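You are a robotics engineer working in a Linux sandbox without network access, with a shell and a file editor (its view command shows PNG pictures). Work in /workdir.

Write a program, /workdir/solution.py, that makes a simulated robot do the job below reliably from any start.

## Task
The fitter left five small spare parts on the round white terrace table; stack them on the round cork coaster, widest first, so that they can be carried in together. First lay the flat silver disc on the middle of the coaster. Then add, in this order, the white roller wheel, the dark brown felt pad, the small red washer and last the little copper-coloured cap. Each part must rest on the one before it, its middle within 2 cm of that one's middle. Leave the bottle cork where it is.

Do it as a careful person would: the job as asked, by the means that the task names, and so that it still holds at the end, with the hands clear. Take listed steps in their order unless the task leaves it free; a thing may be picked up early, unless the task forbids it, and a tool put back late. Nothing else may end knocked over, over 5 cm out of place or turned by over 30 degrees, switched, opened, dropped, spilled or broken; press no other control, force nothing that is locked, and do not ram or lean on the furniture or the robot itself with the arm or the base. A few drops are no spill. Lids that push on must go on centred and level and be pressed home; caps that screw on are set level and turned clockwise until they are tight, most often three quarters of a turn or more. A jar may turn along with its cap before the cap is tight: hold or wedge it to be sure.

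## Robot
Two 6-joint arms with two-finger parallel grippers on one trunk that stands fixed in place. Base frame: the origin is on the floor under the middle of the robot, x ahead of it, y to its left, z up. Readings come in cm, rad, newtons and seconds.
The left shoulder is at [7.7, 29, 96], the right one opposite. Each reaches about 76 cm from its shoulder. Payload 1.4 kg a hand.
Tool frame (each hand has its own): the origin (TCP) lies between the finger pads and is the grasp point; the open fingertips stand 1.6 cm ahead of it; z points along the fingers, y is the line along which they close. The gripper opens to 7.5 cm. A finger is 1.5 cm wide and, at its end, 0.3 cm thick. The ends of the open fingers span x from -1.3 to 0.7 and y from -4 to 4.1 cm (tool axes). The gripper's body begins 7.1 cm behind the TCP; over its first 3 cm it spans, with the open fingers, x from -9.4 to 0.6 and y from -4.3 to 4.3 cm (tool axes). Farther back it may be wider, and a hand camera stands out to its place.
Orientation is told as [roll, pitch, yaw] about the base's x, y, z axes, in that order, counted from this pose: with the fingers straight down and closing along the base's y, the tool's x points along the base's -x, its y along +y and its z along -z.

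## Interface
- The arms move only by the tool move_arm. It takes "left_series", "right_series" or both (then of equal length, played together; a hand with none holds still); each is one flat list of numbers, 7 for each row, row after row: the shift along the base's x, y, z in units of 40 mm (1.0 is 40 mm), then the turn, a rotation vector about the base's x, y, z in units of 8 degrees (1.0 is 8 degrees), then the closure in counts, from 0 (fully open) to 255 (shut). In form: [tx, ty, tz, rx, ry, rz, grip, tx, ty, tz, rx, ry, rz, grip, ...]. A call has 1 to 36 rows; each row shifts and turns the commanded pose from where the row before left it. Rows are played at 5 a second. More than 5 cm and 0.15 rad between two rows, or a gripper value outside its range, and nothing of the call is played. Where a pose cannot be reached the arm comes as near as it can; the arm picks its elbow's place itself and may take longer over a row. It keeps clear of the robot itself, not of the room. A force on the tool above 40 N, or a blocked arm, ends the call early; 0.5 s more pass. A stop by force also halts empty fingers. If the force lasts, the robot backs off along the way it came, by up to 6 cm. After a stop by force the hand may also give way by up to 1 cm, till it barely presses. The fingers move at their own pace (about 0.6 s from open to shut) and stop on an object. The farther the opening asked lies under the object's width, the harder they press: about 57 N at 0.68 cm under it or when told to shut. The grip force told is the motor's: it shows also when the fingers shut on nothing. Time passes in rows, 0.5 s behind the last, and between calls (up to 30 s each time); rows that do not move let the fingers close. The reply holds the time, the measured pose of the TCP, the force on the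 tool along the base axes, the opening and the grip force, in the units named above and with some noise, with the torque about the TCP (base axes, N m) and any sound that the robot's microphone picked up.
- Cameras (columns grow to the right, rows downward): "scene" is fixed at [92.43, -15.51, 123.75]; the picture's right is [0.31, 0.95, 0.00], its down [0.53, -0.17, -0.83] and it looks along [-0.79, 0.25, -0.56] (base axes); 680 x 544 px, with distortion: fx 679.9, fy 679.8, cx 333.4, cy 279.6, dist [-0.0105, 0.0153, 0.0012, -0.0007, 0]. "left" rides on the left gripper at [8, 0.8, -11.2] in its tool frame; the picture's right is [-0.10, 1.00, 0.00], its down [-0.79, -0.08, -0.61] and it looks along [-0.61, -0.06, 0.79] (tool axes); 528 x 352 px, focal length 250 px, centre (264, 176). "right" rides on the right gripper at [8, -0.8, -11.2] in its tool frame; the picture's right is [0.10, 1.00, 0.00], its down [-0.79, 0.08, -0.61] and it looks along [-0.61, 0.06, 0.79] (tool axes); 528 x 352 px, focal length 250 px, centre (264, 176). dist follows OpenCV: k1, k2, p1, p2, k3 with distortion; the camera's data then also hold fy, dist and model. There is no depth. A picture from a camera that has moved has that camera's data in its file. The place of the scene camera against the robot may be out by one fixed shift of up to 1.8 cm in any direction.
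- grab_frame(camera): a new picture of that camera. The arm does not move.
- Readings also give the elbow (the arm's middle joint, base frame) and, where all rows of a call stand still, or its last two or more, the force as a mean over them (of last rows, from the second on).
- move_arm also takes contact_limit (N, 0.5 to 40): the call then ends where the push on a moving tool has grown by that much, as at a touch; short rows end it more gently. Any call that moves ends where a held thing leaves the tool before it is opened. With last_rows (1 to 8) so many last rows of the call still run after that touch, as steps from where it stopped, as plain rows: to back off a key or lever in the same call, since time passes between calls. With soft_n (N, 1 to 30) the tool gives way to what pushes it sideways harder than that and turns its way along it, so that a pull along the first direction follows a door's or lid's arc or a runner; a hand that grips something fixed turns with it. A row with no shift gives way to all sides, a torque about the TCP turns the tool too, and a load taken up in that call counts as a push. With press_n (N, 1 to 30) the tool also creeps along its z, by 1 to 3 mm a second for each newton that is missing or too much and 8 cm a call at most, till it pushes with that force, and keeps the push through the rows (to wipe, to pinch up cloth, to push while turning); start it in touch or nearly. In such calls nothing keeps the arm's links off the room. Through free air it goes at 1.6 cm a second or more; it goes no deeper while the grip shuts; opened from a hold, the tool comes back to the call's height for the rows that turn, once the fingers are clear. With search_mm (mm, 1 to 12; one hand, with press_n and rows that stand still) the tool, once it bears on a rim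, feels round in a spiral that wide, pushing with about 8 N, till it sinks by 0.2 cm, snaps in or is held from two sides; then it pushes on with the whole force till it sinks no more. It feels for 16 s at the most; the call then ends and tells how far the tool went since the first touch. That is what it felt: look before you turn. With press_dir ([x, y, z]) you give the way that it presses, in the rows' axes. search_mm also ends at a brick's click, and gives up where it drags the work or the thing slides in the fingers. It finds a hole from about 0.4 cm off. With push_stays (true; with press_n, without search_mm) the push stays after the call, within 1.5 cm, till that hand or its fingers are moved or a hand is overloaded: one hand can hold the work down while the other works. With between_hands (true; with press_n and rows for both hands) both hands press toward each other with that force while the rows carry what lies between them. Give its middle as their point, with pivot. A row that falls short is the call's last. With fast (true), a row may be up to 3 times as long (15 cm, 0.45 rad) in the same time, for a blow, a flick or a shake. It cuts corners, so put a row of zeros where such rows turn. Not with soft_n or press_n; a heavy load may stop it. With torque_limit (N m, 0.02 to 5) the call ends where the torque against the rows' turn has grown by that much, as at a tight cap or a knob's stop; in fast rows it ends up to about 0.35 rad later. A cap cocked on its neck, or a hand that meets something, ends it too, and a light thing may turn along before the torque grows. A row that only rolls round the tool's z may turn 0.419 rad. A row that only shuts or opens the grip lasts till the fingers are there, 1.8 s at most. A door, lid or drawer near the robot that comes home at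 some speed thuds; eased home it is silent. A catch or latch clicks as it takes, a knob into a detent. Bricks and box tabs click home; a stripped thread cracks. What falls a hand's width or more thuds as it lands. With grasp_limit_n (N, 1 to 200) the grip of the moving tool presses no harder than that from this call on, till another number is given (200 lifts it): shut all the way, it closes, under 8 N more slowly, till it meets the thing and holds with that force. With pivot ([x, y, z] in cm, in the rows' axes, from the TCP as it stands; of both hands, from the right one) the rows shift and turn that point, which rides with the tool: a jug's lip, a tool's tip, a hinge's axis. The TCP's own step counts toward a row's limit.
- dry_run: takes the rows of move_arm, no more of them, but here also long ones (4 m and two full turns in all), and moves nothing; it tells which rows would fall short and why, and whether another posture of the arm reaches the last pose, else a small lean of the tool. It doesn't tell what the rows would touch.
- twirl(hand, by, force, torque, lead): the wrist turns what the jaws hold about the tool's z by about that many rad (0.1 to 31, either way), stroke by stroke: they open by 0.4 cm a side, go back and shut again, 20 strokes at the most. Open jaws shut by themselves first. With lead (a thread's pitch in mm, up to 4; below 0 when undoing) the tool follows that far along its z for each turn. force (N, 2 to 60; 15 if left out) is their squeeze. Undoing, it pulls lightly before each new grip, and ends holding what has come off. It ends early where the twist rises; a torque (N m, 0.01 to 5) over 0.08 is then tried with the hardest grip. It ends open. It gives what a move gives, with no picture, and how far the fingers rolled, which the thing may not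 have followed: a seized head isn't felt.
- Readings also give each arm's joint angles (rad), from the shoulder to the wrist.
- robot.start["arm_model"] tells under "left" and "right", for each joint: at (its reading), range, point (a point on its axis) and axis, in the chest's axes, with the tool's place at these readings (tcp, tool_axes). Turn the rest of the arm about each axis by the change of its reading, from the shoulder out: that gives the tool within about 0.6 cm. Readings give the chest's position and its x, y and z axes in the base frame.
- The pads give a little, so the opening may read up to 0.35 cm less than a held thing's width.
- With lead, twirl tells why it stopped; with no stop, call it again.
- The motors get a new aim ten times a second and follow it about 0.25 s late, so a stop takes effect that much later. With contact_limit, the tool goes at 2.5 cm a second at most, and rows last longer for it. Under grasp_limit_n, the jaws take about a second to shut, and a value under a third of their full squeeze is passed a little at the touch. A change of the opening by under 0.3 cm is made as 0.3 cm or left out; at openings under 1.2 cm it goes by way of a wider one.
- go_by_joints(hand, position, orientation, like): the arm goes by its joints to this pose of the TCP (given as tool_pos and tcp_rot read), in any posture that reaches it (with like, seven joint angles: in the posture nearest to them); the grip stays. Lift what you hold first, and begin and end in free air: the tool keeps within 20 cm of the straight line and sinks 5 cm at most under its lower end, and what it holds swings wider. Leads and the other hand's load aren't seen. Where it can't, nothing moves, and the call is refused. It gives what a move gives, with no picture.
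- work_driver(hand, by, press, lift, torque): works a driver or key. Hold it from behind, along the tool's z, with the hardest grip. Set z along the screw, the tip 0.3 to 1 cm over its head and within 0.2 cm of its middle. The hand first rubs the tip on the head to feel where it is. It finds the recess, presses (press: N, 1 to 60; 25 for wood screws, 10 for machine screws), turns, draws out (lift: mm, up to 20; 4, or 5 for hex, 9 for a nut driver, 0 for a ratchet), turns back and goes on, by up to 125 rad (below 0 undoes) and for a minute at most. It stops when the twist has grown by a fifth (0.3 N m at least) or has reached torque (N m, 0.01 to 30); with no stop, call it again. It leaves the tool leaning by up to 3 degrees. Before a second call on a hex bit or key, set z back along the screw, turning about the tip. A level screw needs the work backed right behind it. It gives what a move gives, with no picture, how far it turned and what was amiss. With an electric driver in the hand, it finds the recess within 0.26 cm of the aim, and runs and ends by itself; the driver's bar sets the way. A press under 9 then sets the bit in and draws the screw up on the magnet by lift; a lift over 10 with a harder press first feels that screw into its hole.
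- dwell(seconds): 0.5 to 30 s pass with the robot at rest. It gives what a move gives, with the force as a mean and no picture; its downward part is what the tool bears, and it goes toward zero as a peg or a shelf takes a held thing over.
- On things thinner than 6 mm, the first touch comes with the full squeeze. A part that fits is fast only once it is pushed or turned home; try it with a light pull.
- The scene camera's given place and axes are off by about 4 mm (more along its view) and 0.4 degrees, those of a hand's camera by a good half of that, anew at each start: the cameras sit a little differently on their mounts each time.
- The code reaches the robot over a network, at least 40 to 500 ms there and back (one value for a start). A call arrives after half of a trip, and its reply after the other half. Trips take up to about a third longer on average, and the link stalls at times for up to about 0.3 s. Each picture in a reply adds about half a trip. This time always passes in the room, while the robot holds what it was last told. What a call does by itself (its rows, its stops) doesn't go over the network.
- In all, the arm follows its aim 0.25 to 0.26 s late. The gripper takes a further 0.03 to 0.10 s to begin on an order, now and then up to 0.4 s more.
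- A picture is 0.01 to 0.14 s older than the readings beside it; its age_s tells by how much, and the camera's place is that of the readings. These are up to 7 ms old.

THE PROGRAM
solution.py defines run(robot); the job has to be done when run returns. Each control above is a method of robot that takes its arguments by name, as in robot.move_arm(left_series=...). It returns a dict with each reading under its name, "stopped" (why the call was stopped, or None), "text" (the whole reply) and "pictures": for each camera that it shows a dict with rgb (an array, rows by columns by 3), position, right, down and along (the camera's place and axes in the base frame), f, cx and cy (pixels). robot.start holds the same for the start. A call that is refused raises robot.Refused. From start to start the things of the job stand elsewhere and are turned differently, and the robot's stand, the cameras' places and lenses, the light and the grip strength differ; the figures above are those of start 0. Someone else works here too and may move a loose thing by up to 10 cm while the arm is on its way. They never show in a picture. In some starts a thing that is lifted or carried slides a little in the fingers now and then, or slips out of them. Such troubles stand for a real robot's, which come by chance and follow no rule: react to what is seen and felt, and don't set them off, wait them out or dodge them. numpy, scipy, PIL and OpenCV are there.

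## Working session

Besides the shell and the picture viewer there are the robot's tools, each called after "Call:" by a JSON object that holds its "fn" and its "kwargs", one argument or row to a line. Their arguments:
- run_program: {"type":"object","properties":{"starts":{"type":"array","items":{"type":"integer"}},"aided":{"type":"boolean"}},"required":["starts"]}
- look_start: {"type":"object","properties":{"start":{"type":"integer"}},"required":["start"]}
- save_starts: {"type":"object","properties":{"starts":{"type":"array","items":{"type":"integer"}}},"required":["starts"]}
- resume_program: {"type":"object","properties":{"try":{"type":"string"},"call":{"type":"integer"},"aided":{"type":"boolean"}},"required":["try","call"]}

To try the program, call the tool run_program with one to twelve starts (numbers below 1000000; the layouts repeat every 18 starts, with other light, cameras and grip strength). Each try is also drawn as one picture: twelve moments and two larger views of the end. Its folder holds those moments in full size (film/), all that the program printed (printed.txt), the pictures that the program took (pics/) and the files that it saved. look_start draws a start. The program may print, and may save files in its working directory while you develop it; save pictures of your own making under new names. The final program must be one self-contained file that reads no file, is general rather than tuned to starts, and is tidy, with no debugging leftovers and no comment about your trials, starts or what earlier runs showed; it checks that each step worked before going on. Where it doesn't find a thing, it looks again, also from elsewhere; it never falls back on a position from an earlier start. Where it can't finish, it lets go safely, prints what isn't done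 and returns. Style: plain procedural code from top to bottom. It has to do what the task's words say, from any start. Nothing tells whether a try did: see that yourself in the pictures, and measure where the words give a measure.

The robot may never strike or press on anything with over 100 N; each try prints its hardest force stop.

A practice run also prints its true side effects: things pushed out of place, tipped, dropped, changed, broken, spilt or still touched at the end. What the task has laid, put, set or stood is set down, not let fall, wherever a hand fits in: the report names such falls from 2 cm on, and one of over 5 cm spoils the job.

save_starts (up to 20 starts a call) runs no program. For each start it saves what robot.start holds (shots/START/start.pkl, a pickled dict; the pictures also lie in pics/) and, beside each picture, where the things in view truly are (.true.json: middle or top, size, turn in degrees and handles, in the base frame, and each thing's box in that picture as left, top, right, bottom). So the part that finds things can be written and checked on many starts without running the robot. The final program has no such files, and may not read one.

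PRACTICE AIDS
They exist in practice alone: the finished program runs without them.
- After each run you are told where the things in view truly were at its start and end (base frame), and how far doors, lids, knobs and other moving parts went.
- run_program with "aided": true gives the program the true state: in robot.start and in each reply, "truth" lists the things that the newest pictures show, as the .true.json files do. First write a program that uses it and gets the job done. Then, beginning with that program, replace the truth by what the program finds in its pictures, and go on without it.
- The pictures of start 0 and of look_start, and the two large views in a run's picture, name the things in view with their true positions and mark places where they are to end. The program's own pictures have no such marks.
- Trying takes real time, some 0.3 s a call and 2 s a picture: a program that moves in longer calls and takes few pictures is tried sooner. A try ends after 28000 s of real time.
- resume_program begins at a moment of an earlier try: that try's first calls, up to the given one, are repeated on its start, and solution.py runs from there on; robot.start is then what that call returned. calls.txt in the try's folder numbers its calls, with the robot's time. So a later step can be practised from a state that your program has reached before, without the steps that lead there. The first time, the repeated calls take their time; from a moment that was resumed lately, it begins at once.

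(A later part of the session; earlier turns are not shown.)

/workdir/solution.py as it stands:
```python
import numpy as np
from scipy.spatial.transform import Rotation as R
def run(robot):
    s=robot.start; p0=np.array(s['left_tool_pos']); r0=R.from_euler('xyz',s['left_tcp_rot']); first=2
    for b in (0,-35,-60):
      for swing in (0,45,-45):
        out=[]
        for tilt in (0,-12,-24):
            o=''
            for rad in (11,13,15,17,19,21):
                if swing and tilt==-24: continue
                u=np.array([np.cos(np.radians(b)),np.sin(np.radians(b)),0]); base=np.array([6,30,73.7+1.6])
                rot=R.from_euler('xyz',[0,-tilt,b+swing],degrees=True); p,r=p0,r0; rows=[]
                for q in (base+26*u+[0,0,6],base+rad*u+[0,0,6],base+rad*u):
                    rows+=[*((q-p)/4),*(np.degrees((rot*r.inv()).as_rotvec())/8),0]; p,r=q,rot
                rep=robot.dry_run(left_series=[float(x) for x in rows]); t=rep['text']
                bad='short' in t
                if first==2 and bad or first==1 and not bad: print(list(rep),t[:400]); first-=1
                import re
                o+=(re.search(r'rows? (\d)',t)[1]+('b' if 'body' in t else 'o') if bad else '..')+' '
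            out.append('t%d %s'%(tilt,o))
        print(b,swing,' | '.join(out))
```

```bash
cd /workdir && cat src/p2_vision.py
```

```text
# ---------------------------------------------------------------- pictures

def edge_field(gx, gy):
    """Each pixel's edge direction as a vector at twice its angle: long on a sharp edge, short on a soft shadow."""
    doubled = np.dstack([(gx * gx - gy * gy).mean(2), (2 * gx * gy).mean(2)])
    power = np.linalg.norm(doubled, axis=2) + 1e-12
    sharp = cv2.morphologyEx(np.sqrt(power), cv2.MORPH_TOPHAT, cv2.getStructuringElement(cv2.MORPH_ELLIPSE, (7, 7)))
    return doubled * (sharp ** 2 / (sharp ** 2 + 0.005 ** 2) / power)[..., None]


def make_view(world, camera, picture):
    """A picture's camera, the pixels that the gripper leaves free, and its edges outside the glare."""
    rgb = picture['rgb']
    focal = np.array([picture['f'], picture.get('fy', picture['f'])])
    centre = np.array([picture['cx'], picture['cy']]) - 0.5
    if picture.get('dist') is not None:
        lens = np.array([[focal[0], 0, centre[0]], [0, focal[1], centre[1]], [0, 0, 1]])
        rgb = cv2.undistort(rgb, lens, np.array(picture['dist'], float))
    shade = cv2.GaussianBlur(np.log(rgb.astype(np.float32) + 60), (0, 0), 0.7)
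    gx, gy = cv2.Scharr(shade, -1, 1, 0, scale=1 / 32), cv2.Scharr(shade, -1, 0, 1, scale=1 / 32)
    view = {'camera': camera, 'rgb': rgb, 'gx': gx, 'gy': gy, 'focal': focal, 'centre': centre}
    eye = np.array(picture['position'], float)
    axes = Rotation.from_matrix(np.array([picture['right'], picture['down'], picture['along']]).T).as_matrix()
    free = np.zeros(rgb.shape[:2], np.float32)
    free[3:-3, 3:-3] = 1
    if camera == 'scene':
        rows = np.zeros((6, len(world['x'])))
        rows[:, world['slots']['scene']] = np.eye(6)
        view.update(frame=(eye, axes), mount=(np.zeros(3), np.eye(3)), rows=rows)
    else:
        arm = world['arms'][camera]
        rot = axes @ arm['mount'][1].T
        pos = eye - rot @ arm['mount'][0]
        posture_change = length(arm['joints'] - arm.get('pictured_joints', arm['joints']))
        loosen(world, camera, np.sqrt(posture_change) * np.repeat([0.12, 0.004], 3))
        arm.update(pos=pos, rot=rot, pictured_joints=arm['joints'])
        view.update(frame=(pos, rot), mount=arm['mount'], rows=error_map(world, camera, pos, rot, arm['joints']))
        free[gripper_mask(view, arm)] = 0
    telling = free * (cv2.erode(rgb.min(2), np.ones((5, 5), np.uint8)) < 246)
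    view.update(free=free, edge=np.dstack([edge_field(gx, gy) * telling[..., None], telling]))
    reset(world, 'jitter', 0.0, world['spreads']['jitter'])
    aim_view(world, view)
    return view


def gripper_mask(view, arm):
    """The pixels of a hand's picture that show its own fingers and body."""
    own = dict(view, eye=arm['mount'][0] - arm.get('tip_shift', 0), axes=arm['mount'][1])
    mask = np.zeros(view['rgb'].shape[:2], np.uint8)
    for side in (-1, 1):
        corners = (np.array(FINGER) + [0, arm['opening'] / 2, 0]) * [1, side, 1]
        cv2.fillConvexPoly(mask, cv2.convexHull(np.round(project(own, corners)).astype(np.int32)), 1)
    mask[255:, 60:470] = 1
    grow = 5 if 'tip_shift' in arm else 15
    return cv2.dilate(mask, np.ones((grow, grow), np.uint8)) > 0


def project(view, points):
    seen = (points - view['eye']) @ view['axes']
    return seen[..., :2] / np.maximum(seen[..., 2:], 0.01) * view['focal'] + view['centre']


def pixels_per_cm(view, place):
    return view['focal'][0] / length(place - view['eye'])


def sample(image, pixels):
    """The image's values at any array of pixel places; zero outside it."""
    flat = np.clip(pixels, -99, 9999).astype(np.float32).reshape(-1, 2)
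    padded = np.vstack([flat, np.zeros((-len(flat) % 2048, 2), np.float32)]).reshape(-1, 2048, 2)
    values = cv2.remap(image, padded, None, cv2.INTER_LINEAR).reshape((-1,) + image.shape[2:])
    return values[:len(flat)].reshape(pixels.shape[:-1] + image.shape[2:])


def outline(view, name, place):
    """Points on the edges that a thing standing here shows (from its foot), and their normals in the picture."""
    radius, height, hole = SHAPES[name]
    to_eye = view['eye'] - place
    facing = np.arctan2(to_eye[1], to_eye[0])
    near = np.arccos(radius / max(radius, length(to_eye[:2])))
    count = 80 if name == 'coaster' else 40
    angles = (np.arange(count) + 0.5) / count * 2 * np.pi - np.pi
    front = np.abs(angles) < near
    arcs = [(radius, height - BEVEL, angles[~front]), (radius, BEVEL / 2, angles[front])]
    if height > 1:
        arcs.append((radius, height - BEVEL, angles[front][::2]))
    if hole:
        arcs.append((hole, height - BEVEL, angles[::2]))
    points, tangents = [], []
    for ring, z, arc in arcs:
        c, s = np.cos(arc + facing), np.sin(arc + facing)
        points.append(np.c_[ring * c, ring * s, z + 0 * c])
        tangents.append(np.c_[-s, c, 0 * c] * (-1 if ring == hole else 1))
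    for side in (-1, 1) if height > 1 and near > 0.3 else ():
        z = np.arange(0.25, height, 0.25)
        at = facing + side * near
        points.append(np.c_[0 * z + radius * np.cos(at), 0 * z + radius * np.sin(at), z])
        tangents.append(np.tile(side * UP, (len(z), 1)))
    points, tangents = np.vstack(points), np.vstack(tangents)
    along = project(view, place + points + 0.01 * tangents) - project(view, place + points)
    along /= np.linalg.norm(along, axis=1, keepdims=True) + 1e-12
    return points, np.c_[-along[:, 1], along[:, 0]]


def hidden(view, points, blockers):
    """Which points lie behind one of the blockers, each a (name, place of its foot)."""
    behind = np.zeros(len(points), bool)
    rays = view['eye'] - points
    for name, place in blockers:
        radius, height, _ = SHAPES[name]
        low = np.maximum((place[2] - points[:, 2]) / rays[:, 2], 0)
        high = (place[2] + height - points[:, 2]) / rays[:, 2]
        to_axis = place[:2] - points[:, :2]
        nearest = np.sum(to_axis * rays[:, :2], axis=1) / np.sum(rays[:, :2] ** 2, axis=1)
        nearest = np.minimum(np.maximum(nearest, low), high)
        gap = np.linalg.norm(to_axis - nearest[:, None] * rays[:, :2], axis=1)
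        behind |= (high > 1e-4) & (gap < radius + 0.12)
    return behind


def agreement(view, pixels, normals):
    """How well the picture's edges run across the normals (-1 to 1), and whether the pixels are free."""
    edge = sample(view['edge'], pixels)
    nx, ny = normals[..., 0], normals[..., 1]
    return edge[..., 0] * (nx * nx - ny * ny) + edge[..., 1] * 2 * nx * ny, edge[..., 2]


def best_fit(view, name, middle, reach, lifts=(0.0,), blockers=()):
    """The score and place of the outline's best fit in a square round the middle, also a little higher and lower."""
    depth = (middle - view['eye']) @ view['axes'][:, 2]
    if depth < 5:
        return 0.0, middle
    points, normals = outline(view, name, middle)
    whole = len(points)
    shown = ~hidden(view, middle + points, blockers)
    points, normals = points[shown], normals[shown]
    if len(points) < 0.45 * whole:
        return 0.0, middle
    best = middle
    for half, step in ((reach, 1.4), (1.5 * depth / view['focal'][0], 0.4)):
        ticks = np.linspace(-half, half, 2 * int(half * view['focal'][0] / depth / step + 1) + 1)
        grid = np.stack(np.meshgrid(ticks, ticks, [0.0]), axis=-1).reshape(-1, 3)
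        towards_eye = (view['eye'] - middle) / (view['eye'] - middle)[2]
        places = np.vstack([best + grid + lift * towards_eye for lift in lifts])
        fits, free = agreement(view, project(view, places[:, None] + points), normals)
        scores = fits.sum(1) / np.maximum(free.sum(1), 0.6 * len(points))
        best, lifts = places[scores.argmax()], (0.0,)
    return float(scores.max()), best


def find_edges(view, name, place, blockers=()):
    """The picture's edges along a thing's outline as (offsets from the foot, pixels, normals); None if too few."""
    points, normals = outline(view, name, place)
    pixels = project(view, place + points)
    steps = np.arange(-2.25, 2.3, 0.25)
    lines = pixels[:, None] + steps[:, None] * normals[:, None]
    across = sample(view['gx'], lines) * normals[:, None, :1] + sample(view['gy'], lines) * normals[:, None, 1:]
    strength = cv2.GaussianBlur(np.linalg.norm(across, axis=2), (7, 1), 1.3)
    peak = strength.argmax(1)
    pixels = pixels + steps[peak, None] * normals
    fits, free = agreement(view, pixels, normals)
    good = (peak > 0) & (peak < len(steps) - 1) & (fits > 0.25) & (free > 0.99)
    good &= ~hidden(view, place + points, blockers)
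    return (points[good], pixels[good], normals[good]) if good.sum() >= 12 else None


def ring_colour(view, middle, radii):
    """The median colour on level circles round the middle."""
    angles = np.linspace(0, 2 * np.pi, 24, endpoint=False)
    points = middle + np.array(radii)[:, None, None] * np.c_[np.cos(angles), np.sin(angles), 0 * angles]
    pixels = project(view, points.reshape(-1, 3))
    free = sample(view['free'], pixels) > 0.99
    return np.median(sample(view['rgb'], pixels[free]), axis=0) if free.sum() > 4 else np.zeros(3)


def measure_fingertips(arm, view):
    """Find the open fingertips' shift against the camera, as dark tips on the brightest ground seen behind them."""
    arm['backdrop'] = np.maximum(arm.get('backdrop', 0), view['rgb'].max(2).astype(np.float32))
    own = dict(view, eye=arm['mount'][0], axes=arm['mount'][1])
    misses, slopes = [np.zeros(3)], [3 * np.eye(3)]
    for side in (-1, 1):
        tip = np.array([0.63, side * (arm['opening'] / 2 + 0.16), 1.45])
        expected = project(own, tip)
        offsets = np.stack(np.meshgrid(np.arange(-16, 16, 0.25), np.arange(-14, 20, 0.25)), axis=-1)
        patch = sample(arm['backdrop'], expected + offsets)
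        finger, ground = np.percentile(patch[-8:], 10), np.percentile(patch, 70)
        for _ in range(2):
            labels = cv2.connectedComponents((patch < (finger + ground) / 2).astype(np.uint8))[1]
            dark = offsets[labels == labels[-1, patch[-1].argmin()]]
            end = dark[dark[:, 1] < dark[:, 1].min() + 3]
            found = end.mean(0) - [0, 1.65]
            ground = np.median(sample(arm['backdrop'], expected + found + [[-3, -3], [0, -3.5], [3, -3]]))
        if ground < finger + 40 or not 3 < np.ptp(end[:, 0]) < 10 or found[1] < -13:
            return
        misses.append(found)
        slopes.append((project(own, tip + 0.01 * np.eye(3)) - expected).T / 0.01)
    arm['tip_shift'] = np.linalg.lstsq(np.vstack(slopes), np.concatenate(misses), rcond=None)[0]
```

```bash
cd /workdir && cat src/p3_track.py src/p4_motion.py
```

```text
# ---------------------------------------------------------------- finding and following the things

def others(world, name):
    """Everything else that is known, as (name, place of its foot)."""
    things = [(other, foot(world, other)) for other in world['known'] if other != name]
    if world['held'] and world['held']['name'] != name:
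        things.append((world['held']['name'], held_place(world, world['held'])))
    return things


def doubt(world, view, name):
    """How unsure a thing's place is in this view: across its level, and in height."""
    place = foot(world, name)
    slopes = shift_slopes(world, view, name, np.tile(place, (3, 1)), np.eye(3))
    slopes[:2] -= np.outer((view['eye'] - place)[:2] / (view['eye'] - place)[2], slopes[2])
    cov = slopes @ world['cov'] @ slopes.T
    return np.sqrt(np.linalg.eigvalsh(cov[:2, :2])[-1]), np.sqrt(cov[2, 2])


def trial_lifts(view, name, place, spread):
    """Heights to try, so close that the outline changes by about a pixel from one to the next."""
    step = 1.2 * max(view['eye'][2] - place[2], 1.0) / pixels_per_cm(view, place) / SHAPES[name][0]
    count = min(int(2 * spread / step + 0.5), 4)
    return np.arange(-count, count + 1) * step


def in_plain_view(world, view, name):
    place = foot(world, name)
    points = place + outline(view, name, place)[0]
    free = sample(view['free'], project(view, points)) * ~hidden(view, points, others(world, name))
    return free.mean() > 0.8 and pixels_per_cm(view, place) > 6


def sight(world, view, name):
    """The edge points of a known thing near where it should be, or None if it does not show there."""
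    across, upward = doubt(world, view, name)
    expected, blockers = foot(world, name), others(world, name)
    lifts = trial_lifts(view, name, expected, upward)
    score, place = best_fit(view, name, expected, min(3 * across + 0.3, 4.0), lifts, blockers)
    return find_edges(view, name, place, blockers) if score > least_score(world, name, expected) else None


def track(world, view):
    """Update the filter with the known things that show where they should; returns their names."""
    prior = world['x'], world['cov']
    for _ in range(2):
        sightings = {name: sight(world, view, name) for name in world['known']}
        sightings = {name: edges for name, edges in sightings.items() if edges}
        while absorb(world, view, prior, sightings) > MOST_MISFIT:
            fewer = [{name: edges for name, edges in sightings.items() if name != left_out} for left_out in sightings]
            sightings = min(fewer, key=lambda rest: absorb(world, view, prior, rest))
    return set(sightings)


def least_score(world, name, place):
    """The score that a fit needs.  The stack's many rims pass for half of any outline; pale parts have faint ones."""
    if name == 'roller' and name in world['stack'] and covered(world, name):
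        return 1.0
    if name in ORDER[1:] and place[2] > table_height(world) + 0.2:
        return 0.64
    expected = name in world['known'] and length(place - foot(world, name)) < 1.5
    return 0.42 if name == 'roller' or (name == 'disc' and expected) else 0.55


def resting_place(world, view, place):
    """Where along this line of sight a part would lie: on the stack, on the coaster or on the table."""
    per_height = (view['eye'] - place) / (view['eye'] - place)[2]
    for other in reversed(world['stack']):
        there = place + per_height * (top_of(world, other)[2] - place[2])
        if length(there - top_of(world, other)) < SHAPES[other][0]:
            return there
    return place + per_height * (table_height(world) - place[2])


def has_its_colour(world, view, name, place):
    """Whether a fit has the thing's colour, judged against the white table round it."""
    radius, height, hole = SHAPES[name]
    own = ring_colour(view, place + height * UP if hole else place, hole + np.array([0.35, 0.65]) * (radius - hole))
    if name != 'coaster' and length((place - foot(world, 'coaster'))[:2]) < SHAPES['coaster'][0] + radius / 2:
        place, radius = foot(world, 'coaster'), SHAPES['coaster'][0]
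    ground = ring_colour(view, place, [radius + 0.6, radius + 1.2])
    ratios = np.log(own + 8) - np.log(ground + 8)
    tint = np.array([ratios[0] - ratios[1], ratios[1] - ratios[2], ratios.mean()])
    on_table = ground.max() > 55 and -0.7 < np.log((ground[0] + 8) / (ground[2] + 8)) < 0.35
    return on_table and np.all(tint > COLOURS[name][0]) and np.all(tint < COLOURS[name][1])


def earlier_grasps(world, name, place):
    """The grasps that were begun for a part at this place."""
    return [grasp for grasp in world['tried'] if grasp['name'] == name and length(place - grasp['origin']) < 1.5]


def candidates(world, view, name):
    """Fits of a thing anywhere on the table or the stack that the view shows, as (score, name, place)."""
    first = 'coaster' not in world['known']
    middles = [np.array([x, y, table_height(world)]) for x in range(15, 80, 5) for y in range(-45, 50, 5)]
    if not first:
        middles = [middle for middle in middles if length(middle - foot(world, 'coaster')) < SEARCH_RADIUS]
    if name in ORDER:
        middles += [top_of(world, other) for other in world['stack'][1:]]
    found = []
    for middle in middles:
        if np.abs(project(view, middle) - view['centre']).max() > 400 or pixels_per_cm(view, middle) < 5:
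            continue
        score, place = best_fit(view, name, middle, 2.5, trial_lifts(view, name, middle, 2.0 if first else 0.0))
        if score > 0.4 and name != 'coaster':
            score, place = best_fit(view, name, resting_place(world, view, place), 0.3)
        score -= 0.1 * len(earlier_grasps(world, name, place))
        if score > least_score(world, name, place) and has_its_colour(world, view, name, place):
            found.append((score, name, place))
    return found


def overlaps(view, name, place, other, base):
    """Whether a fit at this place covers, in the picture, another thing that it does not lie on."""
    if base[2] + SHAPES[other][1] < place[2] + 0.1 or 'coaster' in (name, other):
        return False
    return (hidden(view, np.array([place + 0.5 * SHAPES[name][1] * UP]), [(other, base)])[0]
            or hidden(view, np.array([base + 0.5 * SHAPES[other][1] * UP]), [(name, place)])[0])


def discover(world, view, missing, wanted):
    """Search the whole view for the missing things, the best fits first; a weak fit counts only for a wanted one."""
    found = sorted((fit for name in missing for fit in candidates(world, view, name)), key=lambda fit: -fit[0])
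    sightings = {}
    for score, name, place in found:
        if name in view['seen'] or score < 0.72 and name not in wanted:
            continue
        edges = find_edges(view, name, place, [(other, foot(world, other)) for other in view['seen']])
        if edges and not any(overlaps(view, name, place, *other) for other in others(world, name)):
            remember(world, name, place, 5.0)
            view['seen'].add(name)
            sightings[name] = edges
    absorb(world, view, (world['x'], world['cov']), sightings)


def look(robot, world, camera, *wanted):
    """Take a picture and bring the filter up to date; returns the view, which names what was seen."""
    view = make_view(world, camera, robot.grab_frame(camera=camera)['pictures'][camera])
    if camera != 'scene' and world['arms'][camera]['opening'] > FULL_OPENING - 0.1:
        measure_fingertips(world['arms'][camera], view)
    view['seen'] = track(world, view)
    held = world['held'] and world['held']['name']
    missing = [name for name in SHAPES if name not in [*view['seen'], *world['stack'][1:], held]
               and (name in wanted or name not in world['known'] or in_plain_view(world, view, name))]
    if 'coaster' in missing:
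        missing.remove('coaster')
        discover(world, view, ['coaster'], wanted)
        for name in world['stack'][1:]:
            if length((foot(world, name) - foot(world, 'coaster'))[:2]) > 2 and name not in view['seen']:
                remember(world, name, np.r_[foot(world, 'coaster')[:2], foot(world, name)[2]], 0.5)
    if 'coaster' in world['known']:
        discover(world, view, missing, wanted)
    return view


# ---------------------------------------------------------------- moving

def note(world, reply):
    for hand, arm in world['arms'].items():
        arm.update(pos=np.array(reply[hand + '_tool_pos']), rot=orientation(reply[hand + '_tcp_rot']),
                   joints=np.array(reply[hand + '_joint angles'])[JOINTS], opening=reply[hand + '_gripper_width'])


def tool_pose(world, hand):
    """Where the tool truly is."""
    arm = world['arms'][hand]
    pos, rot = corrected(world, arm['pos'], arm['rot'], error_map(world, hand, arm['pos'], arm['rot'], arm['joints']))
    return pos + rot @ arm.get('tip_shift', np.zeros(3)), rot


def reading_for(world, hand, pos, rot):
    """The reading at which the tool truly has this pose."""
    arm = world['arms'][hand]
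    read_pos, read_rot = pos, rot
    for _ in range(2):
        error = error_map(world, hand, read_pos, read_rot, inverse(arm, read_pos, read_rot)[0]) @ world['x']
        read_rot = rot @ turn(-error[3:])
        read_pos = pos - rot @ arm.get('tip_shift', np.zeros(3)) - read_rot @ error[:3]
    return read_pos, read_rot


def play(robot, world, hand, steps, **options):
    """Play steps (shift and turn) with the hand's present grip, and let the arm come to rest."""
    arm = world['arms'][hand]
    steps = [*steps, np.zeros(6)]
    for first in range(0, len(steps), 36):
        rows = [[*step[:3] / 4, *np.degrees(step[3:]) / 8, arm['grip']] for step in steps[first:first + 36]]
        reply = robot.move_arm(**{hand + '_series': np.ravel(rows).tolist()}, **options)
        note(world, reply)
        for step in steps[first:first + 36]:
            arm['command'] = arm['command'][0] + step[:3], turn(step[3:]) @ arm['command'][1]
        if reply['stopped'] or 'short by' in reply['text']:
            arm['command'] = arm['pos'], arm['rot']
        if reply['stopped']:
            raise Setback(f"the {hand} arm was stopped: {reply['stopped']}")


def relax(robot, world, hand):
    """Take the command back to where friction holds the arm, so that no joint is about to slip."""
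    arm = world['arms'][hand]
    pos, rot = arm['pos'], arm['rot']
    play(robot, world, hand, eased(np.r_[pos - arm['command'][0], turn_vector(rot @ arm['command'][1].T)], 2.0))
    if length(arm['pos'] - pos) > 0.3:
        arm['command'] = arm['pos'], arm['rot']


def eased(way, pace):
    """A shift and turn as steps of about this pace (cm a row), with a soft start and end."""
    shares = np.linspace(0, 1, int(max(length(way[:3]), length(way[3:]) / 0.03) / pace) + 3)
    return list(np.outer(np.diff(shares ** 2 * (3 - 2 * shares)), way))


def move(robot, world, hand, poses, pace=3.0):
    """Go through these true poses on straight lines."""
    arm = world['arms'][hand]
    pos, rot, steps = arm['pos'], arm['rot'], []
    for pose in poses:
        to_pos, to_rot = reading_for(world, hand, *pose)
        steps += eased(np.r_[to_pos - pos, turn_vector(to_rot @ rot.T)], pace)
        pos, rot = to_pos, to_rot
    play(robot, world, hand, steps)


def lift(robot, world, hand, height):
    """Rise straight up.  The shoulder's friction is taken up first, or the fingertips would start off backward."""
    pos, _, points, axes = forward(world['arms'][hand], world['arms'][hand]['joints'])
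    slack = SHOULDER_SLACK * np.r_[np.cross(axes[1], pos - points[1]), axes[1]]
    play(robot, world, hand, [slack * np.sign(slack[2])] + eased(np.r_[height * UP, 0, 0, 0], 1.0))


def set_opening(world, hand, opening):
    """Set the opening that the hand's next rows ask for."""
    world['arms'][hand]['grip'] = float(np.clip(255 * (1 - opening / FULL_OPENING), 0, 255))


def work_fingers(robot, world, hand, opening, rows, **options):
    """Open or shut the fingers while the arm stands still for so many rows."""
    set_opening(world, hand, opening)
    play(robot, world, hand, [np.zeros(6)] * rows, **options)


def bearing(world, hand, place):
    """The direction from the arm's foot to a place."""
    way = place - world['arms'][hand]['points'][0]
    return np.arctan2(way[1], way[0])


def leaning(heading, tilt):
    """The tool with its fingers tilted forward, toward the heading, and closing level."""
    return orientation([0, -tilt, heading])


def travel(robot, world, hand, pos, rot):
    """Rise above everything on the table, if need be, and go to this pose."""
    now, now_rot = tool_pose(world, hand)
    rise = table_height(world) + TRAVEL_HEIGHT - now[2]
    move(robot, world, hand, [(now + rise * UP, now_rot)] * int(rise > 0.5) + [(pos, rot)])
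    world['arms'][hand]['parked'] = False


def park(robot, world, *hands):
    """Take these hands up and to their own sides, out of the way and out of the scene camera's sight of the table."""
    for hand in hands:
        arm = world['arms'][hand]
        if not arm['parked']:
            pos = arm['points'][0] * [1, 1, 0] + [20, 11 if hand == 'left' else -11, 100]
            travel(robot, world, hand, pos, leaning(bearing(world, hand, pos), 0.15))
            arm['parked'] = True
```

```bash
cd /workdir && cat src/p5_plan.py src/p6_job.py
```

```text
# ---------------------------------------------------------------- planning a grasp

def held_place(world, grasp):
    """Where the foot of the grasped part is, or would be, with the hand as it stands."""
    pos, rot = tool_pose(world, grasp['hand'])
    return pos + rot @ grasp['point']


def pose_at(grasp, place):
    """The tool's pose that has the grasped part's foot at this place."""
    rot = leaning(grasp['heading'], grasp['tilt'])
    return place - rot @ grasp['point'], rot


def grasp_point(name, tilt):
    """A part's foot in the tool frame: on the fingers' middle line, and for a thin part level with their tips."""
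    height = SHAPES[name][1]
    under_tips = 0.3 if height > 1 else 0.0
    ahead = 0.33 * np.cos(tilt) + (0.7 * (height - under_tips) - 0.33 * np.sin(tilt)) * np.tan(0.3 - tilt)
    return FINGERTIP + leaning(0, tilt).T @ [ahead, 0, -under_tips]


def clearance(world, name, pos, rot, opening):
    """The least gap between the fingers or the hand's camera and the things that stand higher than the part's foot."""
    finger = np.array(FINGER_BALLS) + [0, opening / 2, 0, 0]
    balls = np.vstack([finger, finger * [1, -1, 1, 1], CAMERA_BALL])
    points, radii = pos + balls[:, :3] @ rot.T, balls[:, 3]
    gaps = [5.0]
    for other, base in others(world, name):
        radius, height, _ = SHAPES[other]
        if base[2] + height > foot(world, name)[2] + 0.1:
            beside = np.linalg.norm((points - base)[:, :2], axis=1) - radius
            gaps.append(np.min(np.maximum(beside, points[:, 2] - base[2] - height) - radii))
    return min(gaps)


def strain(world, hand, pos, rot):
    """A cost for a tool pose that grows as the elbow straightens."""
    joints, reached = inverse(world['arms'][hand], *reading_for(world, hand, pos, rot))
    return 0.5 * max(0.0, 1.1 - joints[2]) if reached else np.inf


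def grasp_options(world, name):
    """Grasps with their costs.  A good one is upright, clear of other things and unlike one that failed."""
    place = foot(world, name)
    failed = earlier_grasps(world, name, place)
    options = []
    for hand in HANDS:
        for swing in np.radians([0, 15, -15, 30, -30, 45, -45, 60, -60, 80, -80]):
            heading = bearing(world, hand, place) + swing
            repeats = sum(grasp['hand'] == hand and abs(grasp['swing'] - swing) < 0.4 for grasp in failed)
            for tilt in np.radians(np.arange(0, 52, 3)):
                grasp = {'name': name, 'hand': hand, 'origin': place, 'swing': swing, 'heading': heading, 'tilt': tilt,
                         'point': grasp_point(name, tilt), 'opening': 2 * SHAPES[name][0] + 1.7}
                gap = clearance(world, name, *pose_at(grasp, place), grasp['opening'])
                cost = tilt ** 2 + 0.2 * swing ** 2 + max(0.0, 0.8 - gap) + 0.2 * repeats
                options.append((cost + 0.02 * world['arms'][hand]['parked'], grasp))
    return options


def choose_grasp(world, name):
    """The best of the grasps that reach both the part and the stack."""
    goal = top_of(world, world['stack'][-1])
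    best, least, at_goal = None, np.inf, {}
    for cost, grasp in sorted(grasp_options(world, name), key=lambda option: option[0]):
        hand, tilt = grasp['hand'], grasp['tilt']
        if (hand, tilt) not in at_goal and cost < least:
            at_goal[hand, tilt] = strain(world, hand, *pose_at(dict(grasp, heading=bearing(world, hand, goal)), goal))
        if cost < least and cost + at_goal[hand, tilt] < least:
            cost += max(at_goal[hand, tilt], strain(world, hand, *pose_at(grasp, grasp['origin'])))
            if cost < least:
                best, least = grasp, cost
    if best is None:
        raise Setback(f'the {name} is out of reach')
    return best


def spare_place(world, hand):
    """A free place on the table, on the arm's side of the coaster."""
    coaster = foot(world, 'coaster')
    headings = bearing(world, hand, coaster) + np.array([0, 0.7, -0.7, 1.4, -1.4])
    places = coaster - 8.5 * np.c_[np.cos(headings), np.sin(headings), 0 * headings]
    return max(places, key=lambda place: min([7.0] + [length(place - foot(world, name)) for name in world['known']]))


# ---------------------------------------------------------------- the steps of the job

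def look_from_above(robot, world, hand, spot, *wanted):
    """Look at the table from high over a spot, with the other arm out of the way; returns what was seen."""
    park(robot, world, OTHER_HAND[hand])
    arm_foot, heading = world['arms'][hand]['points'][0][:2], bearing(world, hand, spot)
    away = np.clip(length(spot[:2] - arm_foot) - 6, 25, 44)
    pos = np.r_[arm_foot + away * np.array([np.cos(heading), np.sin(heading)]), table_height(world) + 16]
    set_opening(world, hand, FULL_OPENING)
    travel(robot, world, hand, pos, leaning(heading, 0.1))
    return look(robot, world, hand, *wanted)['seen']


def find(robot, world, *names):
    """Look for things with the scene camera, and then with the hands from one viewpoint after another."""
    if set(names) <= set(world['known']):
        return
    park(robot, world, *HANDS)
    look(robot, world, 'scene', 'coaster', *ORDER)
    for hand, side in (('right', -1), ('left', 1)):
        for x, y in ((42, 0), (55, 15), (42, 28), (28, 12)):
            if not set(names) <= set(world['known']):
                look_from_above(robot, world, hand, np.array([x, side * y, 0.0]), *names)
    for name in names:
        if name not in world['known']:
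            world['tried'].clear()
            raise Setback(f'the {name} is not to be seen')


def check_part(robot, world, grasp):
    """Look at the loose part close up; it has to be about where it was thought to be."""
    name = grasp['name']
    expected = foot(world, name)
    if name not in look(robot, world, grasp['hand'], name)['seen']:
        forget(world, name)
        raise Setback(f'the {name} is not where it was')
    if length(foot(world, name) - expected) > 1.5:
        raise Setback(f'the {name} has moved')


def holds(world, grasp):
    return world['arms'][grasp['hand']]['opening'] > 0.2


def check_hold(robot, world, grasp, *wanted):
    """Look at the held part and note if it has slid in the fingers; returns what else was seen."""
    name = grasp['name']
    if not holds(world, grasp):
        raise Setback(f'the {name} has slipped out')
    view = look(robot, world, grasp['hand'], *wanted)
    expected = held_place(world, grasp)
    near, far = best_fit(view, name, expected, 0.15), best_fit(view, name, expected, 1.0)
    score, place = far if far[0] > near[0] + 0.2 else near
    if score > 0.5:
        sight = (expected - view['eye']) / length(expected - view['eye'])
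        slide = place - expected - sight * (sight @ (place - expected))
        grasp['point'] = grasp['point'] + tool_pose(world, grasp['hand'])[1].T @ slide
    return view['seen']


def aim(world, grasp):
    """Where the grasp's point is bound for: the loose part, the top of the stack, or a spare place on the table."""
    if not world['held']:
        return foot(world, grasp['name'])
    return top_of(world, grasp['onto']) if grasp['onto'] else spare_place(world, grasp['hand'])


def aim_miss(world, grasp):
    """How far the grasp's point is beside its aim, and how far above it."""
    miss = held_place(world, grasp) - aim(world, grasp)
    return length(miss[:2]), miss[2]


def step_to(robot, world, grasp, gap):
    """Move the grasp's point to this height over its aim; returns whether the tool failed to sink as asked."""
    before = aim_miss(world, grasp)[1]
    move(robot, world, grasp['hand'], [pose_at(grasp, aim(world, grasp) + gap * UP)], pace=1.0)
    return before - gap > 0.09 and before - aim_miss(world, grasp)[1] < 0.06


def close_in(robot, world, grasp, last_gap):
    """Come down on the aim in ever shorter steps, looking after every second one, and stay up while beside it."""
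    check = check_hold if world['held'] else check_part
    arm, stalls = world['arms'][grasp['hand']], 0
    for step in range(18):
        beside, gap = aim_miss(world, grasp)
        allowed = 0.4 if world['held'] and gap < 0.15 else 0.22 + 0.01 * step
        if beside < allowed and gap < last_gap + 0.1 * min(1 + stalls, 4):
            return
        if stalls and arm['pos'][2] - arm['command'][0][2] > MOST_LAG:
            if world['held'] and beside < 0.5:
                return
            break
        next_gap = max(last_gap, 0.5 * gap - 0.08, min(beside, 0.8) if beside > 0.25 else last_gap)
        stalls = stalls + 1 if step_to(robot, world, grasp, next_gap) else 0
        if step % 2:
            check(robot, world, grasp)
    raise Setback(f"the hand does not come to rest where the {grasp['name']} is to be held")


def approach(robot, world, name):
    """Choose a grasp and bring its hand over the part.  A hand's first looks teach the filter its errors."""
    grasp = choose_grasp(world, name)
    while 'pictured_joints' not in world['arms'][grasp['hand']]:
        look_from_above(robot, world, grasp['hand'], foot(world, 'coaster'))
        look_from_above(robot, world, grasp['hand'], foot(world, name), name)
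        grasp = choose_grasp(world, name)
    world['tried'].append(grasp)
    park(robot, world, OTHER_HAND[grasp['hand']])
    set_opening(world, grasp['hand'], FULL_OPENING)
    travel(robot, world, grasp['hand'], *pose_at(grasp, foot(world, name) + 6 * UP))
    check_part(robot, world, grasp)
    return grasp


def pick(robot, world, grasp):
    """Take the part by its rim; round a thin one the fingertips first go down till they touch."""
    name, hand = grasp['name'], grasp['hand']
    set_opening(world, hand, grasp['opening'])
    step_to(robot, world, grasp, 2.2)
    check_part(robot, world, grasp)
    by_touch = SHAPES[name][1] < 1 and not on_stack(world, foot(world, name))
    close_in(robot, world, grasp, 0.2 if by_touch else 0.03)
    for _ in range(3 * by_touch):
        if step_to(robot, world, grasp, min(aim_miss(world, grasp)[1] - 0.2, -0.1)) and aim_miss(world, grasp)[1] < 0.2:
            break
    relax(robot, world, hand)
    check_part(robot, world, grasp)
    if aim_miss(world, grasp)[0] > 0.45:
        raise Setback(f'the {name} is not between the fingertips')
    work_fingers(robot, world, hand, 0, 5, grasp_limit_n=GRIP_FORCE)
    if abs(world['arms'][hand]['opening'] - 2 * SHAPES[name][0] + 0.1) > 0.45:
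        let_go(robot, world, grasp)
        raise Setback(f'the fingers missed the {name}')
    miss = (foot(world, name) - held_place(world, grasp)) * [1, 1, not by_touch]
    grasp['point'] = grasp['point'] + tool_pose(world, hand)[1].T @ miss * [1, 0, 1]
    world['held'] = grasp
    forget(world, name)
    lift(robot, world, hand, 1.6)
    check_hold(robot, world, grasp)


def carry(robot, world, grasp, onto):
    """Carry the held part, no higher than need be, to just over a thing's top or, with none, over a spare place."""
    hand = grasp['hand']
    grasp['onto'] = onto
    start, end = held_place(world, grasp), aim(world, grasp) + 1.3 * UP
    path = np.linspace(start[:2], end[:2], 30)
    for other, base in others(world, grasp['name']):
        if np.linalg.norm(path - base[:2], axis=1).min() < SHAPES[other][0] + 5:
            end[2] = max(end[2], base[2] + SHAPES[other][1] + 1.3)
    risen = pose_at(grasp, np.r_[start[:2], max(start[2], end[2] - 0.3)])
    grasp['heading'] = bearing(world, hand, end)
    move(robot, world, hand, [risen, pose_at(grasp, end)], pace=2.0)


def bring_over_stack(robot, world, grasp):
    """Carry the held part over the stack, whose top has to be seen there; one that is gone counts as not stacked."""
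    below = world['stack'][-1]
    for _ in range(3):
        carry(robot, world, grasp, below)
        if below not in check_hold(robot, world, grasp, 'coaster'):
            loosen_stack(world, 0.25)
            lift(robot, world, grasp['hand'], 1.0)
            if below not in check_hold(robot, world, grasp, 'coaster') | look(robot, world, 'scene', 'coaster')['seen']:
                break
        if aim_miss(world, grasp)[0] < 1.5:
            return
    forget(world, below)
    if below != 'coaster':
        world['stack'].pop()
    raise Setback(f'the {below} is not where it was')


def let_go(robot, world, grasp):
    """Open the fingers just clear of the part and lift the hand."""
    work_fingers(robot, world, grasp['hand'], 2 * SHAPES[grasp['name']][0] + 1.0, 2)
    world['held'] = None
    lift(robot, world, grasp['hand'], 3.0)


def set_down(robot, world, grasp):
    """Lower the held part onto its aim, let go, and see where it has come to lie.

    A tall part goes down till it touches.  A thin one stops a hair short, or the fingertips beside
    it would drag the part underneath as they open.
    """
    last_gap = -0.05 if SHAPES[grasp['name']][1] > 1 else 0.12
    close_in(robot, world, grasp, last_gap)
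    relax(robot, world, grasp['hand'])
    if aim_miss(world, grasp)[0] > 0.55:
        close_in(robot, world, grasp, last_gap)
    place = np.r_[held_place(world, grasp)[:2], aim(world, grasp)[2]]
    let_go(robot, world, grasp)
    remember(world, grasp['name'], place, 0.3)
    loosen_stack(world, 0.12)
    check_part(robot, world, grasp)


def clear_hands(robot, world):
    """After a setback: lay aside a part that is still held, lift a hand that is low, and look for a part that fell."""
    grasp = world['held']
    if grasp and holds(world, grasp):
        carry(robot, world, grasp, None)
        set_down(robot, world, grasp)
    for hand in HANDS:
        if tool_pose(world, hand)[0][2] < table_height(world) + TRAVEL_HEIGHT - 1:
            relax(robot, world, hand)
            lift(robot, world, hand, 3.0)
    if world['held']:
        world['held'] = None
        loosen_stack(world, 0.3)
        work_fingers(robot, world, grasp['hand'], FULL_OPENING, 3)
        look(robot, world, grasp['hand'], grasp['name'])


def count_as_stacked(world, name):
    below = world['stack'][-1]
    if off_centre(world, name, below) > MOST_OFF_CENTRE:
        raise Setback(f'the {name} does not lie on the middle of the {below}')
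    world['stack'].append(name)


def stack_next(robot, world):
    name, below = ORDER[len(world['stack']) - 1], world['stack'][-1]
    find(robot, world, 'coaster', name)
    grasp = approach(robot, world, name)
    if off_centre(world, name, below) > MOST_OFF_CENTRE:
        pick(robot, world, grasp)
        bring_over_stack(robot, world, grasp)
        set_down(robot, world, grasp)
    count_as_stacked(world, name)


def check_stack(robot, world):
    """With the hands parked, the last part must not show anywhere but on the stack."""
    park(robot, world, *HANDS)
    top = world['stack'].pop()
    look(robot, world, 'scene')
    count_as_stacked(world, top)


def withdraw(robot, world):
    """Leave the table with both hands empty."""
    for _ in range(3):
        try:
            clear_hands(robot, world)
            park(robot, world, *HANDS)
            return
        except (Setback, robot.Refused) as setback:
            print('Setback:', setback)
    print('The hands could not be taken clear of the table.')


def run(robot):
    world = make_world(robot.start)
    note(world, robot.start)
    for _ in range(ATTEMPTS):
        try:
            clear_hands(robot, world)
            while len(world['stack']) <= len(ORDER):
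                stack_next(robot, world)
            check_stack(robot, world)
            break
        except (Setback, robot.Refused) as setback:
            print('Setback:', setback)
    withdraw(robot, world)
    undone = ORDER[len(world['stack']) - 1:]
    print('Not stacked: ' + ', '.join(undone) if undone else 'All five parts are stacked on the coaster.')
```

```bash
cd /workdir && dev/build.sh final && ls runs | tail -12 && cat dev/tr.sh dev/wrap.py dev/build.sh && dev/tr.sh 014_start26 165 200
```

```text
1106 solution.py
013_start138
013_start139
013_start140
013_start141
013_start142
014_start26
014_start27
014_start28
014_start29
014_start30
014_start31
015_start31
#!/bin/sh
# dev/tr.sh RUN from to
awk -v a=$2 -v b=$3 '/^#/{n=substr($1,2)+0} n>=a && n<=b' runs/$1/trace.txt | sed 's/ | read z [0-9.]*//; s/ ([0-9.]*s)//; s/  */ /g; s/\[ /[/g' | cut -c1-200


# ======== DEV RECORDER ========
import pickle as _pk, time as _tm
_LOG = []
_W = {}
_NAMES = {'shower screen': 'disc', 'cork coaster': 'coaster', 'door roller': 'roller', 'felt pad': 'pad', 'tap washer': 'washer', 'pipe cap': 'cap', 'cork': 'cork'}
np.set_printoptions(precision=2, suppress=True, linewidth=220)


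_TXT = []
_print = print
def print(*a):
    _TXT.append(' '.join(map(str, a)))


class _Rec:
    def __init__(s, robot):
        s.robot, s.start, s.Refused, s.n, s.t = robot, robot.start, robot.Refused, 0, 0

    def __getattr__(s, name):
        f = getattr(s.robot, name)

        def call(**k):
            if name == 'move_arm' and _W.get('fault') is not None:
                key = [x for x in k if x.endswith('_series')][0]
                rows = np.reshape(k[key], (-1, 7)); left = np.linalg.norm(np.cumsum(rows[::-1, :2], 0)[::-1], axis=1) * 4
                i = int(np.argmax(left <= _W.pop('fault')))
                rows = np.vstack([rows] + [rows[-1]] * max(0, min(36, i + 8) - len(rows)))
                rows[i:i + 2, 6] = 255 * (1 - (2 * SHAPES[_W['grasp']['name']][0] + 0.9) / 7.5)
                k[key] = rows.ravel().tolist()
                print('FAULT #%d %s at %.1f from the stack' % (s.n + 1, _W['grasp']['name'], left[i]))
            r = f(**k)
            s.n += 1
            s.t = r.get('time', s.t)
            _LOG.append((name, k, r))
            if r.get('stopped'):
                print('   STOP #%d' % s.n, r['stopped'])
            return r
        return call


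def _state(world, hand):
    pos, rot = tool_pose(world, hand)
    tip = pos + rot @ [0.65, 0, 1.6]
    arm = world['arms'][hand]
    r = [x[2] for x in _LOG if x[0] == 'move_arm'][-1]
    return 'tip %s h %.2f roll %.1f tilt %.1f | read z %.2f w %.2f F %s g %.0f' % (tip[:2], tip[2] - table_height(world), np.degrees(rot[2, 1]), np.degrees(-rot[2, 0]), arm['pos'][2], arm['opening'], np.round(r[hand + '_ft_force']), r[hand + '_gripper_force'])


def _miss(world, g):
    tgt = top_of(world, world['stack'][-1]) if world['held'] and g.get('onto', 1) else spare_place(world, g['hand']) if world['held'] else foot(world, g['name'])
    across = tool_pose(world, g['hand'])[1][:, 1]
    m = tgt - held_place(world, g)
    return np.array([m @ np.cross(across, UP), m @ across, m[2]])


_play = play
def play(robot, world, hand, steps, **o):
    p0 = world['arms'][hand]['pos'].copy()
    try:
        _play(robot, world, hand, steps, **o)
    finally:
        g = _W.get('grasp'); txt = ''
        if g and g['hand'] == hand:
            m = _miss(world, g)
            if np.abs(m).max() < 8: txt = ' miss %s' % m[:3]
        print('#%d %.0fs %s cmd %s got %s %s%s' % (robot.n, robot.t, hand[0], np.sum(steps, 0)[:3], world['arms'][hand]['pos'] - p0, _state(world, hand), txt))


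_look = look
def look(robot, world, camera, *wanted):
    t = _tm.process_time()
    v = _look(robot, world, camera, *wanted)
    txt = ' '.join('%s%s %.2f' % ('' if n in v['seen'] else '-', n, best_fit(v, n, foot(world, n), 0.1, (0.,), others(world, n))[0]) for n in world['known'] if n in v['seen'] or in_plain_view(world, v, n))
    g = _W.get('grasp')
    if g and g['hand'] == camera:
        txt += ' | h %.2f roll %.1f miss %s' % ((tool_pose(world, camera)[0] + tool_pose(world, camera)[1] @ [0.65, 0, 1.6])[2] - table_height(world), np.degrees(tool_pose(world, camera)[1][2, 1]), _miss(world, g))
        if world['held']:
            e = held_place(world, g); sc, pl = best_fit(v, g['name'], e, 0.9)
            txt += ' held %.2f %s near %.2f' % (sc, pl - e, best_fit(v, g['name'], e, 0.15)[0])
            if sc > best_fit(v, g['name'], e, 0.15)[0] + 0.1 or sc < 0.5: print('#%d SLID? %s %.2f %s near %.2f' % (robot.n, g['name'], sc, pl - e, best_fit(v, g['name'], e, 0.15)[0]))
    print('#%d   look %s z %.2f %s (%.1fs)' % (robot.n, camera, table_height(world), txt, _tm.process_time() - t))
    places = {n: foot(world, n) for n in world['known']}
    if world['held']: places[world['held']['name']] = held_place(world, world['held'])
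    im = v['rgb'].copy()
    _LOG.append(('view', {'camera': camera, 'n': robot.n, 'eye': v['eye'], 'axes': v['axes'], 'focal': v['focal'], 'centre': v['centre'], 'places': places, 'seen': set(v['seen'])}, None))
    return v


_choose = choose_grasp
def choose_grasp(world, name):
    t = _tm.process_time()
    g = _W['grasp'] = _choose(world, name)
    print('== %s: %s tilt %.0f swing %.0f at %s level %.2f tip_shift %s (%.1fs)' % (name, g['hand'], np.degrees(g['tilt']), np.degrees(g['heading'] - bearing(world, g['hand'], foot(world, name))), foot(world, name), foot(world, name)[2] - table_height(world), world['arms'][g['hand']].get('tip_shift'), _tm.process_time() - t))
    return g


_next = stack_next
def stack_next(robot, world):
    _W['world'] = world
    _LOG.append(('world', {'n': robot.n, 'world': _pk.dumps(world)}, None))
    _next(robot, world)
    st = world['stack']
    print('** stacked', ' '.join('%s %s' % (b, foot(world, b) - top_of(world, a)) for a, b in zip(st, st[1:])))


_FAULTS = 0.0
_carry = carry
def carry(robot, world, grasp, onto):
    if 'rng' not in _W:
        _W['rng'] = np.random.default_rng(int(robot.start['pictures']['scene']['rgb'].sum()) if 'scene' in robot.start.get('pictures', {}) else 0); _W['hit'] = set()
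    if onto and grasp['name'] not in _W['hit']:
        _W['hit'].add(grasp['name'])
        if _W['rng'].random() < _FAULTS:
            _W['fault'] = max(0.01, _W['rng'].uniform(-2, 9))
    _carry(robot, world, grasp, onto)


_run = run
def run(robot):
    try:
        _run(_Rec(robot))
    finally:
        _print('\n'.join(l for l in _TXT if l.startswith(('Setback', 'The hands', 'Not st', 'All f', '   STOP', 'FAULT')) or 'SLID' in l)[:900])
        _print([l for l in _TXT if l.startswith('**')][-1:])
        open('trace.txt', 'w').write('\n'.join(_TXT))
        _pk.dump({'start': robot.start, 'log': _LOG}, open('log.pkl', 'wb'))
#!/bin/sh
cd /workdir
if [ "$1" = final ]; then cat src/p*.py > solution.py; else cat src/p*.py dev/wrap.py > solution.py; [ -n "$1" ] && echo "_FAULTS = $1" >> solution.py; fi
python3 -c "exec(compile(open('solution.py').read(),'solution.py','exec'))" && wc -l solution.py
#165 228s r cmd [12.71 32.47 -19.3 ] got [12.99 32.16 -18.86] tip [38.55 -9.42] h 6.42 roll 0.1 tilt 9.8 w 7.44 F [-4. -3. -1.] g 0 miss [-0.1 0.4 -6.42]
#166 look right z 73.70 coaster 0.97 cap 0.83 disc 0.94 pad 0.96 washer 0.94 | h 6.44 roll 0.0 miss [-0.19 0.49 -6.45]
#167 230s r cmd [-0.43 0.33 -4.28] got [-0.26 0.55 -3.83] tip [38.44 -8.93] h 2.64 roll 0.2 tilt 9.5 w 4.75 F [-3. -2. 2.] g 0 miss [-0.28 -0.1 -2.64]
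#168 look right z 73.71 coaster 0.74 disc 0.89 pad 0.94 washer 0.94 | h 2.60 roll 0.2 miss [-0.28 -0.1 -2.59]
#169 233s r cmd [-0.18 -0.23 -1.39] got [-0.27 -0.25 -1.39] tip [38.17 -9.2 ] h 1.23 roll -0.0 tilt 8.9 w 3.55 F [-1. -1. 2.] g 0 miss [0.09 -0.03 -1.22]
#170 234s r cmd [0.08 0.02 -0.69] got [-0.03 -0.01 -0.75] tip [38.14 -9.21] h 0.48 roll -0.0 tilt 8.6 w 3.55 F [-1. -1. 1.] g 0 miss [0.12 -0.03 -0.48]
#171 look right z 73.71 disc 0.92 pad 0.96 washer 0.87 | h 0.42 roll -0.0 miss [0.15 -0.05 -0.41]
#172 235s r cmd [0.14 0.03 -0.21] got [0.31 0.14 -0.28] tip [38.46 -9.04] h 0.12 roll -0.1 tilt 9.6 w 3.55 F [-1. -0. 2.] g 0 miss [-0.23 0. -0.12]
#173 237s r cmd [-0.18 -0.12 -0.23] got [-0.18 -0.07 -0.25] tip [38.26 -9.11] h -0.12 roll 0.1 tilt 9.1 w 3.55 F [-1. -1. 4.] g 0 miss [-0.03 -0.04 0.13]
#174 238s r cmd [-0. -0.05 -0.2 ] got [0. 0.03 0. ] tip [38.26 -9.09] h -0.12 roll -0.1 tilt 9.0 w 3.55 F [-2. -2. 3.] g 0 miss [-0.04 -0.06 0.13]
#175 239s r cmd [0.28 0.21 0.42] got [0.07 0.02 0.02] tip [38.33 -9.06] h -0.10 roll -0.0 tilt 9.1 w 3.55 F [1. 2. 1.] g 0 miss [-0.11 -0.05 0.11]
#176 look right z 73.72 disc 0.86 pad 0.89 washer 0.84 | h -0.12 roll -0.0 miss [-0.1 -0.09 0.13]
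#177 242s r cmd [0. 0. 0.] got [0.09 0.08 0.04] tip [38.4 -8.94] h -0.09 roll -0.1 tilt 9.3 w 1.92 F [3. 1. 0.] g 10 miss [-0.23 -0.11 0.1 ]
#178 244s r cmd [0.28 0.18 2.21] got [-0.12 -0.18 1.3 ] tip [38.26 -9.13] h 1.21 roll -0.1 tilt 9.0 w 1.92 F [0. -1. -3.] g 9 miss [7.94 1.56 1.12]
#179 look right z 73.72 pad 0.80 | h 1.17 roll -0.1 miss [7.99 1.55 1.16] held 0.74 [0.16 0.08 0. ] near 0.74
#180 247s r cmd [5.81 5.63 2.44] got [6.4 5.8 3.49] tip [44.63 -3.35] h 4.58 roll 0.1 tilt 10.6 w 1.92 F [-5. -4. -0.] g 9 miss [-0.63 0.18 -2.33]
#181 look right z 73.73 coaster 0.95 cap 0.89 disc 0.94 pad 0.96 | h 4.62 roll 0.3 miss [-0.51 0.23 -2.37] held 0.77 [-0.06 0.02 0. ] near 0.77
#182 248s r cmd [-0.47 -0.09 -1.28] got [-0.39 0.08 -1.08] tip [44.16 -3.41] h 3.57 roll 0.1 tilt 9.4 w 1.92 F [-1. -1. 1.] g 10 miss [-0.17 -0.1 -1.29]
#183 250s r cmd [-0.08 -0.17 -0.74] got [-0.04 -0.07 -0.59] tip [44.12 -3.49] h 2.99 roll -0.0 tilt 9.1 w 1.92 F [-1. -1. 1.] g 9 miss [-0.09 -0.06 -0.71]
#184 look right z 73.74 coaster 0.94 cap 0.91 disc 0.95 pad 0.96 | h 3.02 roll 0.2 miss [-0.1 -0.1 -0.74] held 0.84 [0.04 0.04 0. ] near 0.84
 STOP #185 stopped in row 3 (right hand): the force on the tool passed its limit at 40 N (the readings are from after the stop); the commanded pose is now the measured one
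#185 251s r cmd [-0.04 -0.16 -0.46] got [-0.18 0. -0.61] tip [43.91 -3.46] h 2.42 roll 0.4 tilt 8.6 w 1.92 F [-2. -1. 1.] g 10 miss [0.03 -0.22 -0.17]
Setback: the right arm was stopped: stopped in row 3 (right hand): the force on the tool passed its limit at 40 N (the readings are from after the stop); the commanded pose is now the measured one
#186 254s r cmd [-7.03 -5.42 1.11] got [-7.31 -5.51 0.57] tip [36.61 -8.98] h 3.04 roll 0.0 tilt 8.1 w 1.92 F [2. 3. -2.] g 9 miss [0.3 -0.08 -3.16]
#187 255s r cmd [0.26 0.08 -1.66] got [0.65 0.38 -0.7 ] tip [37.32 -8.56] h 2.30 roll -0.1 tilt 10.1 w 1.92 F [-0. 0. 2.] g 10 miss [-0.52 -0.02 -2.43]
#188 257s r cmd [-0.4 -0.3 -1.32] got [-0.22 -0.43 -1.28] tip [37.09 -9. ] h 1.04 roll -0.1 tilt 9.4 w 1.92 F [0. 0. 2.] g 9 miss [-0.09 0.2 -1.17]
#189 look right z 73.74 | h 1.05 roll -0.1 miss [-0.06 0.18 -1.17] held 0.75 [-0.02 0.02 0. ] near 0.75
#190 258s r cmd [-0.12 0.1 -0.68] got [-0.3 -0.14 -0.93] tip [36.74 -9.14] h 0.14 roll 0.0 tilt 8.4 w 1.92 F [-4. -2. 2.] g 9 miss [0.29 0.09 -0.26]
#191 259s r cmd [0.18 0.23 0.05] got [0.24 0.31 0.04] tip [36.99 -8.83] h 0.17 roll -0.0 tilt 8.9 w 1.92 F [-4. -3. 2.] g 10 miss [-0.1 -0.03 -0.3 ]
#192 look right z 73.74 | h 0.16 roll 0.0 miss [-0.04 0.02 -0.28] held 0.72 [0.06 -0.08 0. ] near 0.74
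#193 261s r cmd [-0.03 -0.03 -0.16] got [0.15 0.09 -0.03] tip [37.14 -8.8 ] h 0.12 roll 0.0 tilt 9.3 w 1.92 F [1. 1. 1.] g 10 miss [-0.23 0. -0.25]
#194 262s r cmd [0.31 0. 0.33] got [0.03 -0.12 -0.01] tip [37.17 -8.92] h 0.12 roll 0.0 tilt 9.2 w 1.92 F [-0. 0. -1.] g 10 miss [-0.18 0.12 -0.24]
#195 264s r cmd [0. 0. 0.] got [0.01 -0.01 0. ] tip [37.18 -8.93] h 0.12 roll 0.0 tilt 9.2 w 2.93 F [-0. 1. 0.] g 0 miss [-0.19 0.13 -0.24]
#196 266s r cmd [0.27 0.18 3.59] got [-0.11 -0.1 2.78] tip [37.03 -9.04] h 2.89 roll 0.0 tilt 8.9 w 2.93 F [-0. 1. -1.] g 0 miss [1.09 -0.91 -2.96]
#197 look right z 73.75 disc 0.94 -pad 0.18 washer 0.94 | h 2.74 roll 0.0 miss [0.12 -0.02 -2.86]
#198 267s r cmd [-0.34 -0.39 -0.85] got [0.02 -0.04 -0.01] tip [37.03 -8.98] h 2.73 roll 0.0 tilt 8.9 w 2.93 F [1. 2. -1.] g 0 miss [0.12 0.02 -2.85]
#199 269s r cmd [0.23 0.16 3.59] got [-0.17 -0.17 2.74] tip [36.83 -9.16] h 5.46 roll 0.0 tilt 8.6 w 2.93 F [-1. 0. -2.] g 0 miss [0.39 0.06 -5.58]
== washer: right tilt 9 swing 30 at [37.23 -8.69 73.71] level -0.04 tip_shift [0.02 0.25 0.09]
#200 272s r cmd [0. 0.49 0.51] got [0.52 0.51 1.05] tip [37.61 -8.97] h 6.48 roll -0.4 tilt 9.7 w 7.49 F [2. 1. -1.] g 0 miss [-0.28 0.5 -6.53]
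```

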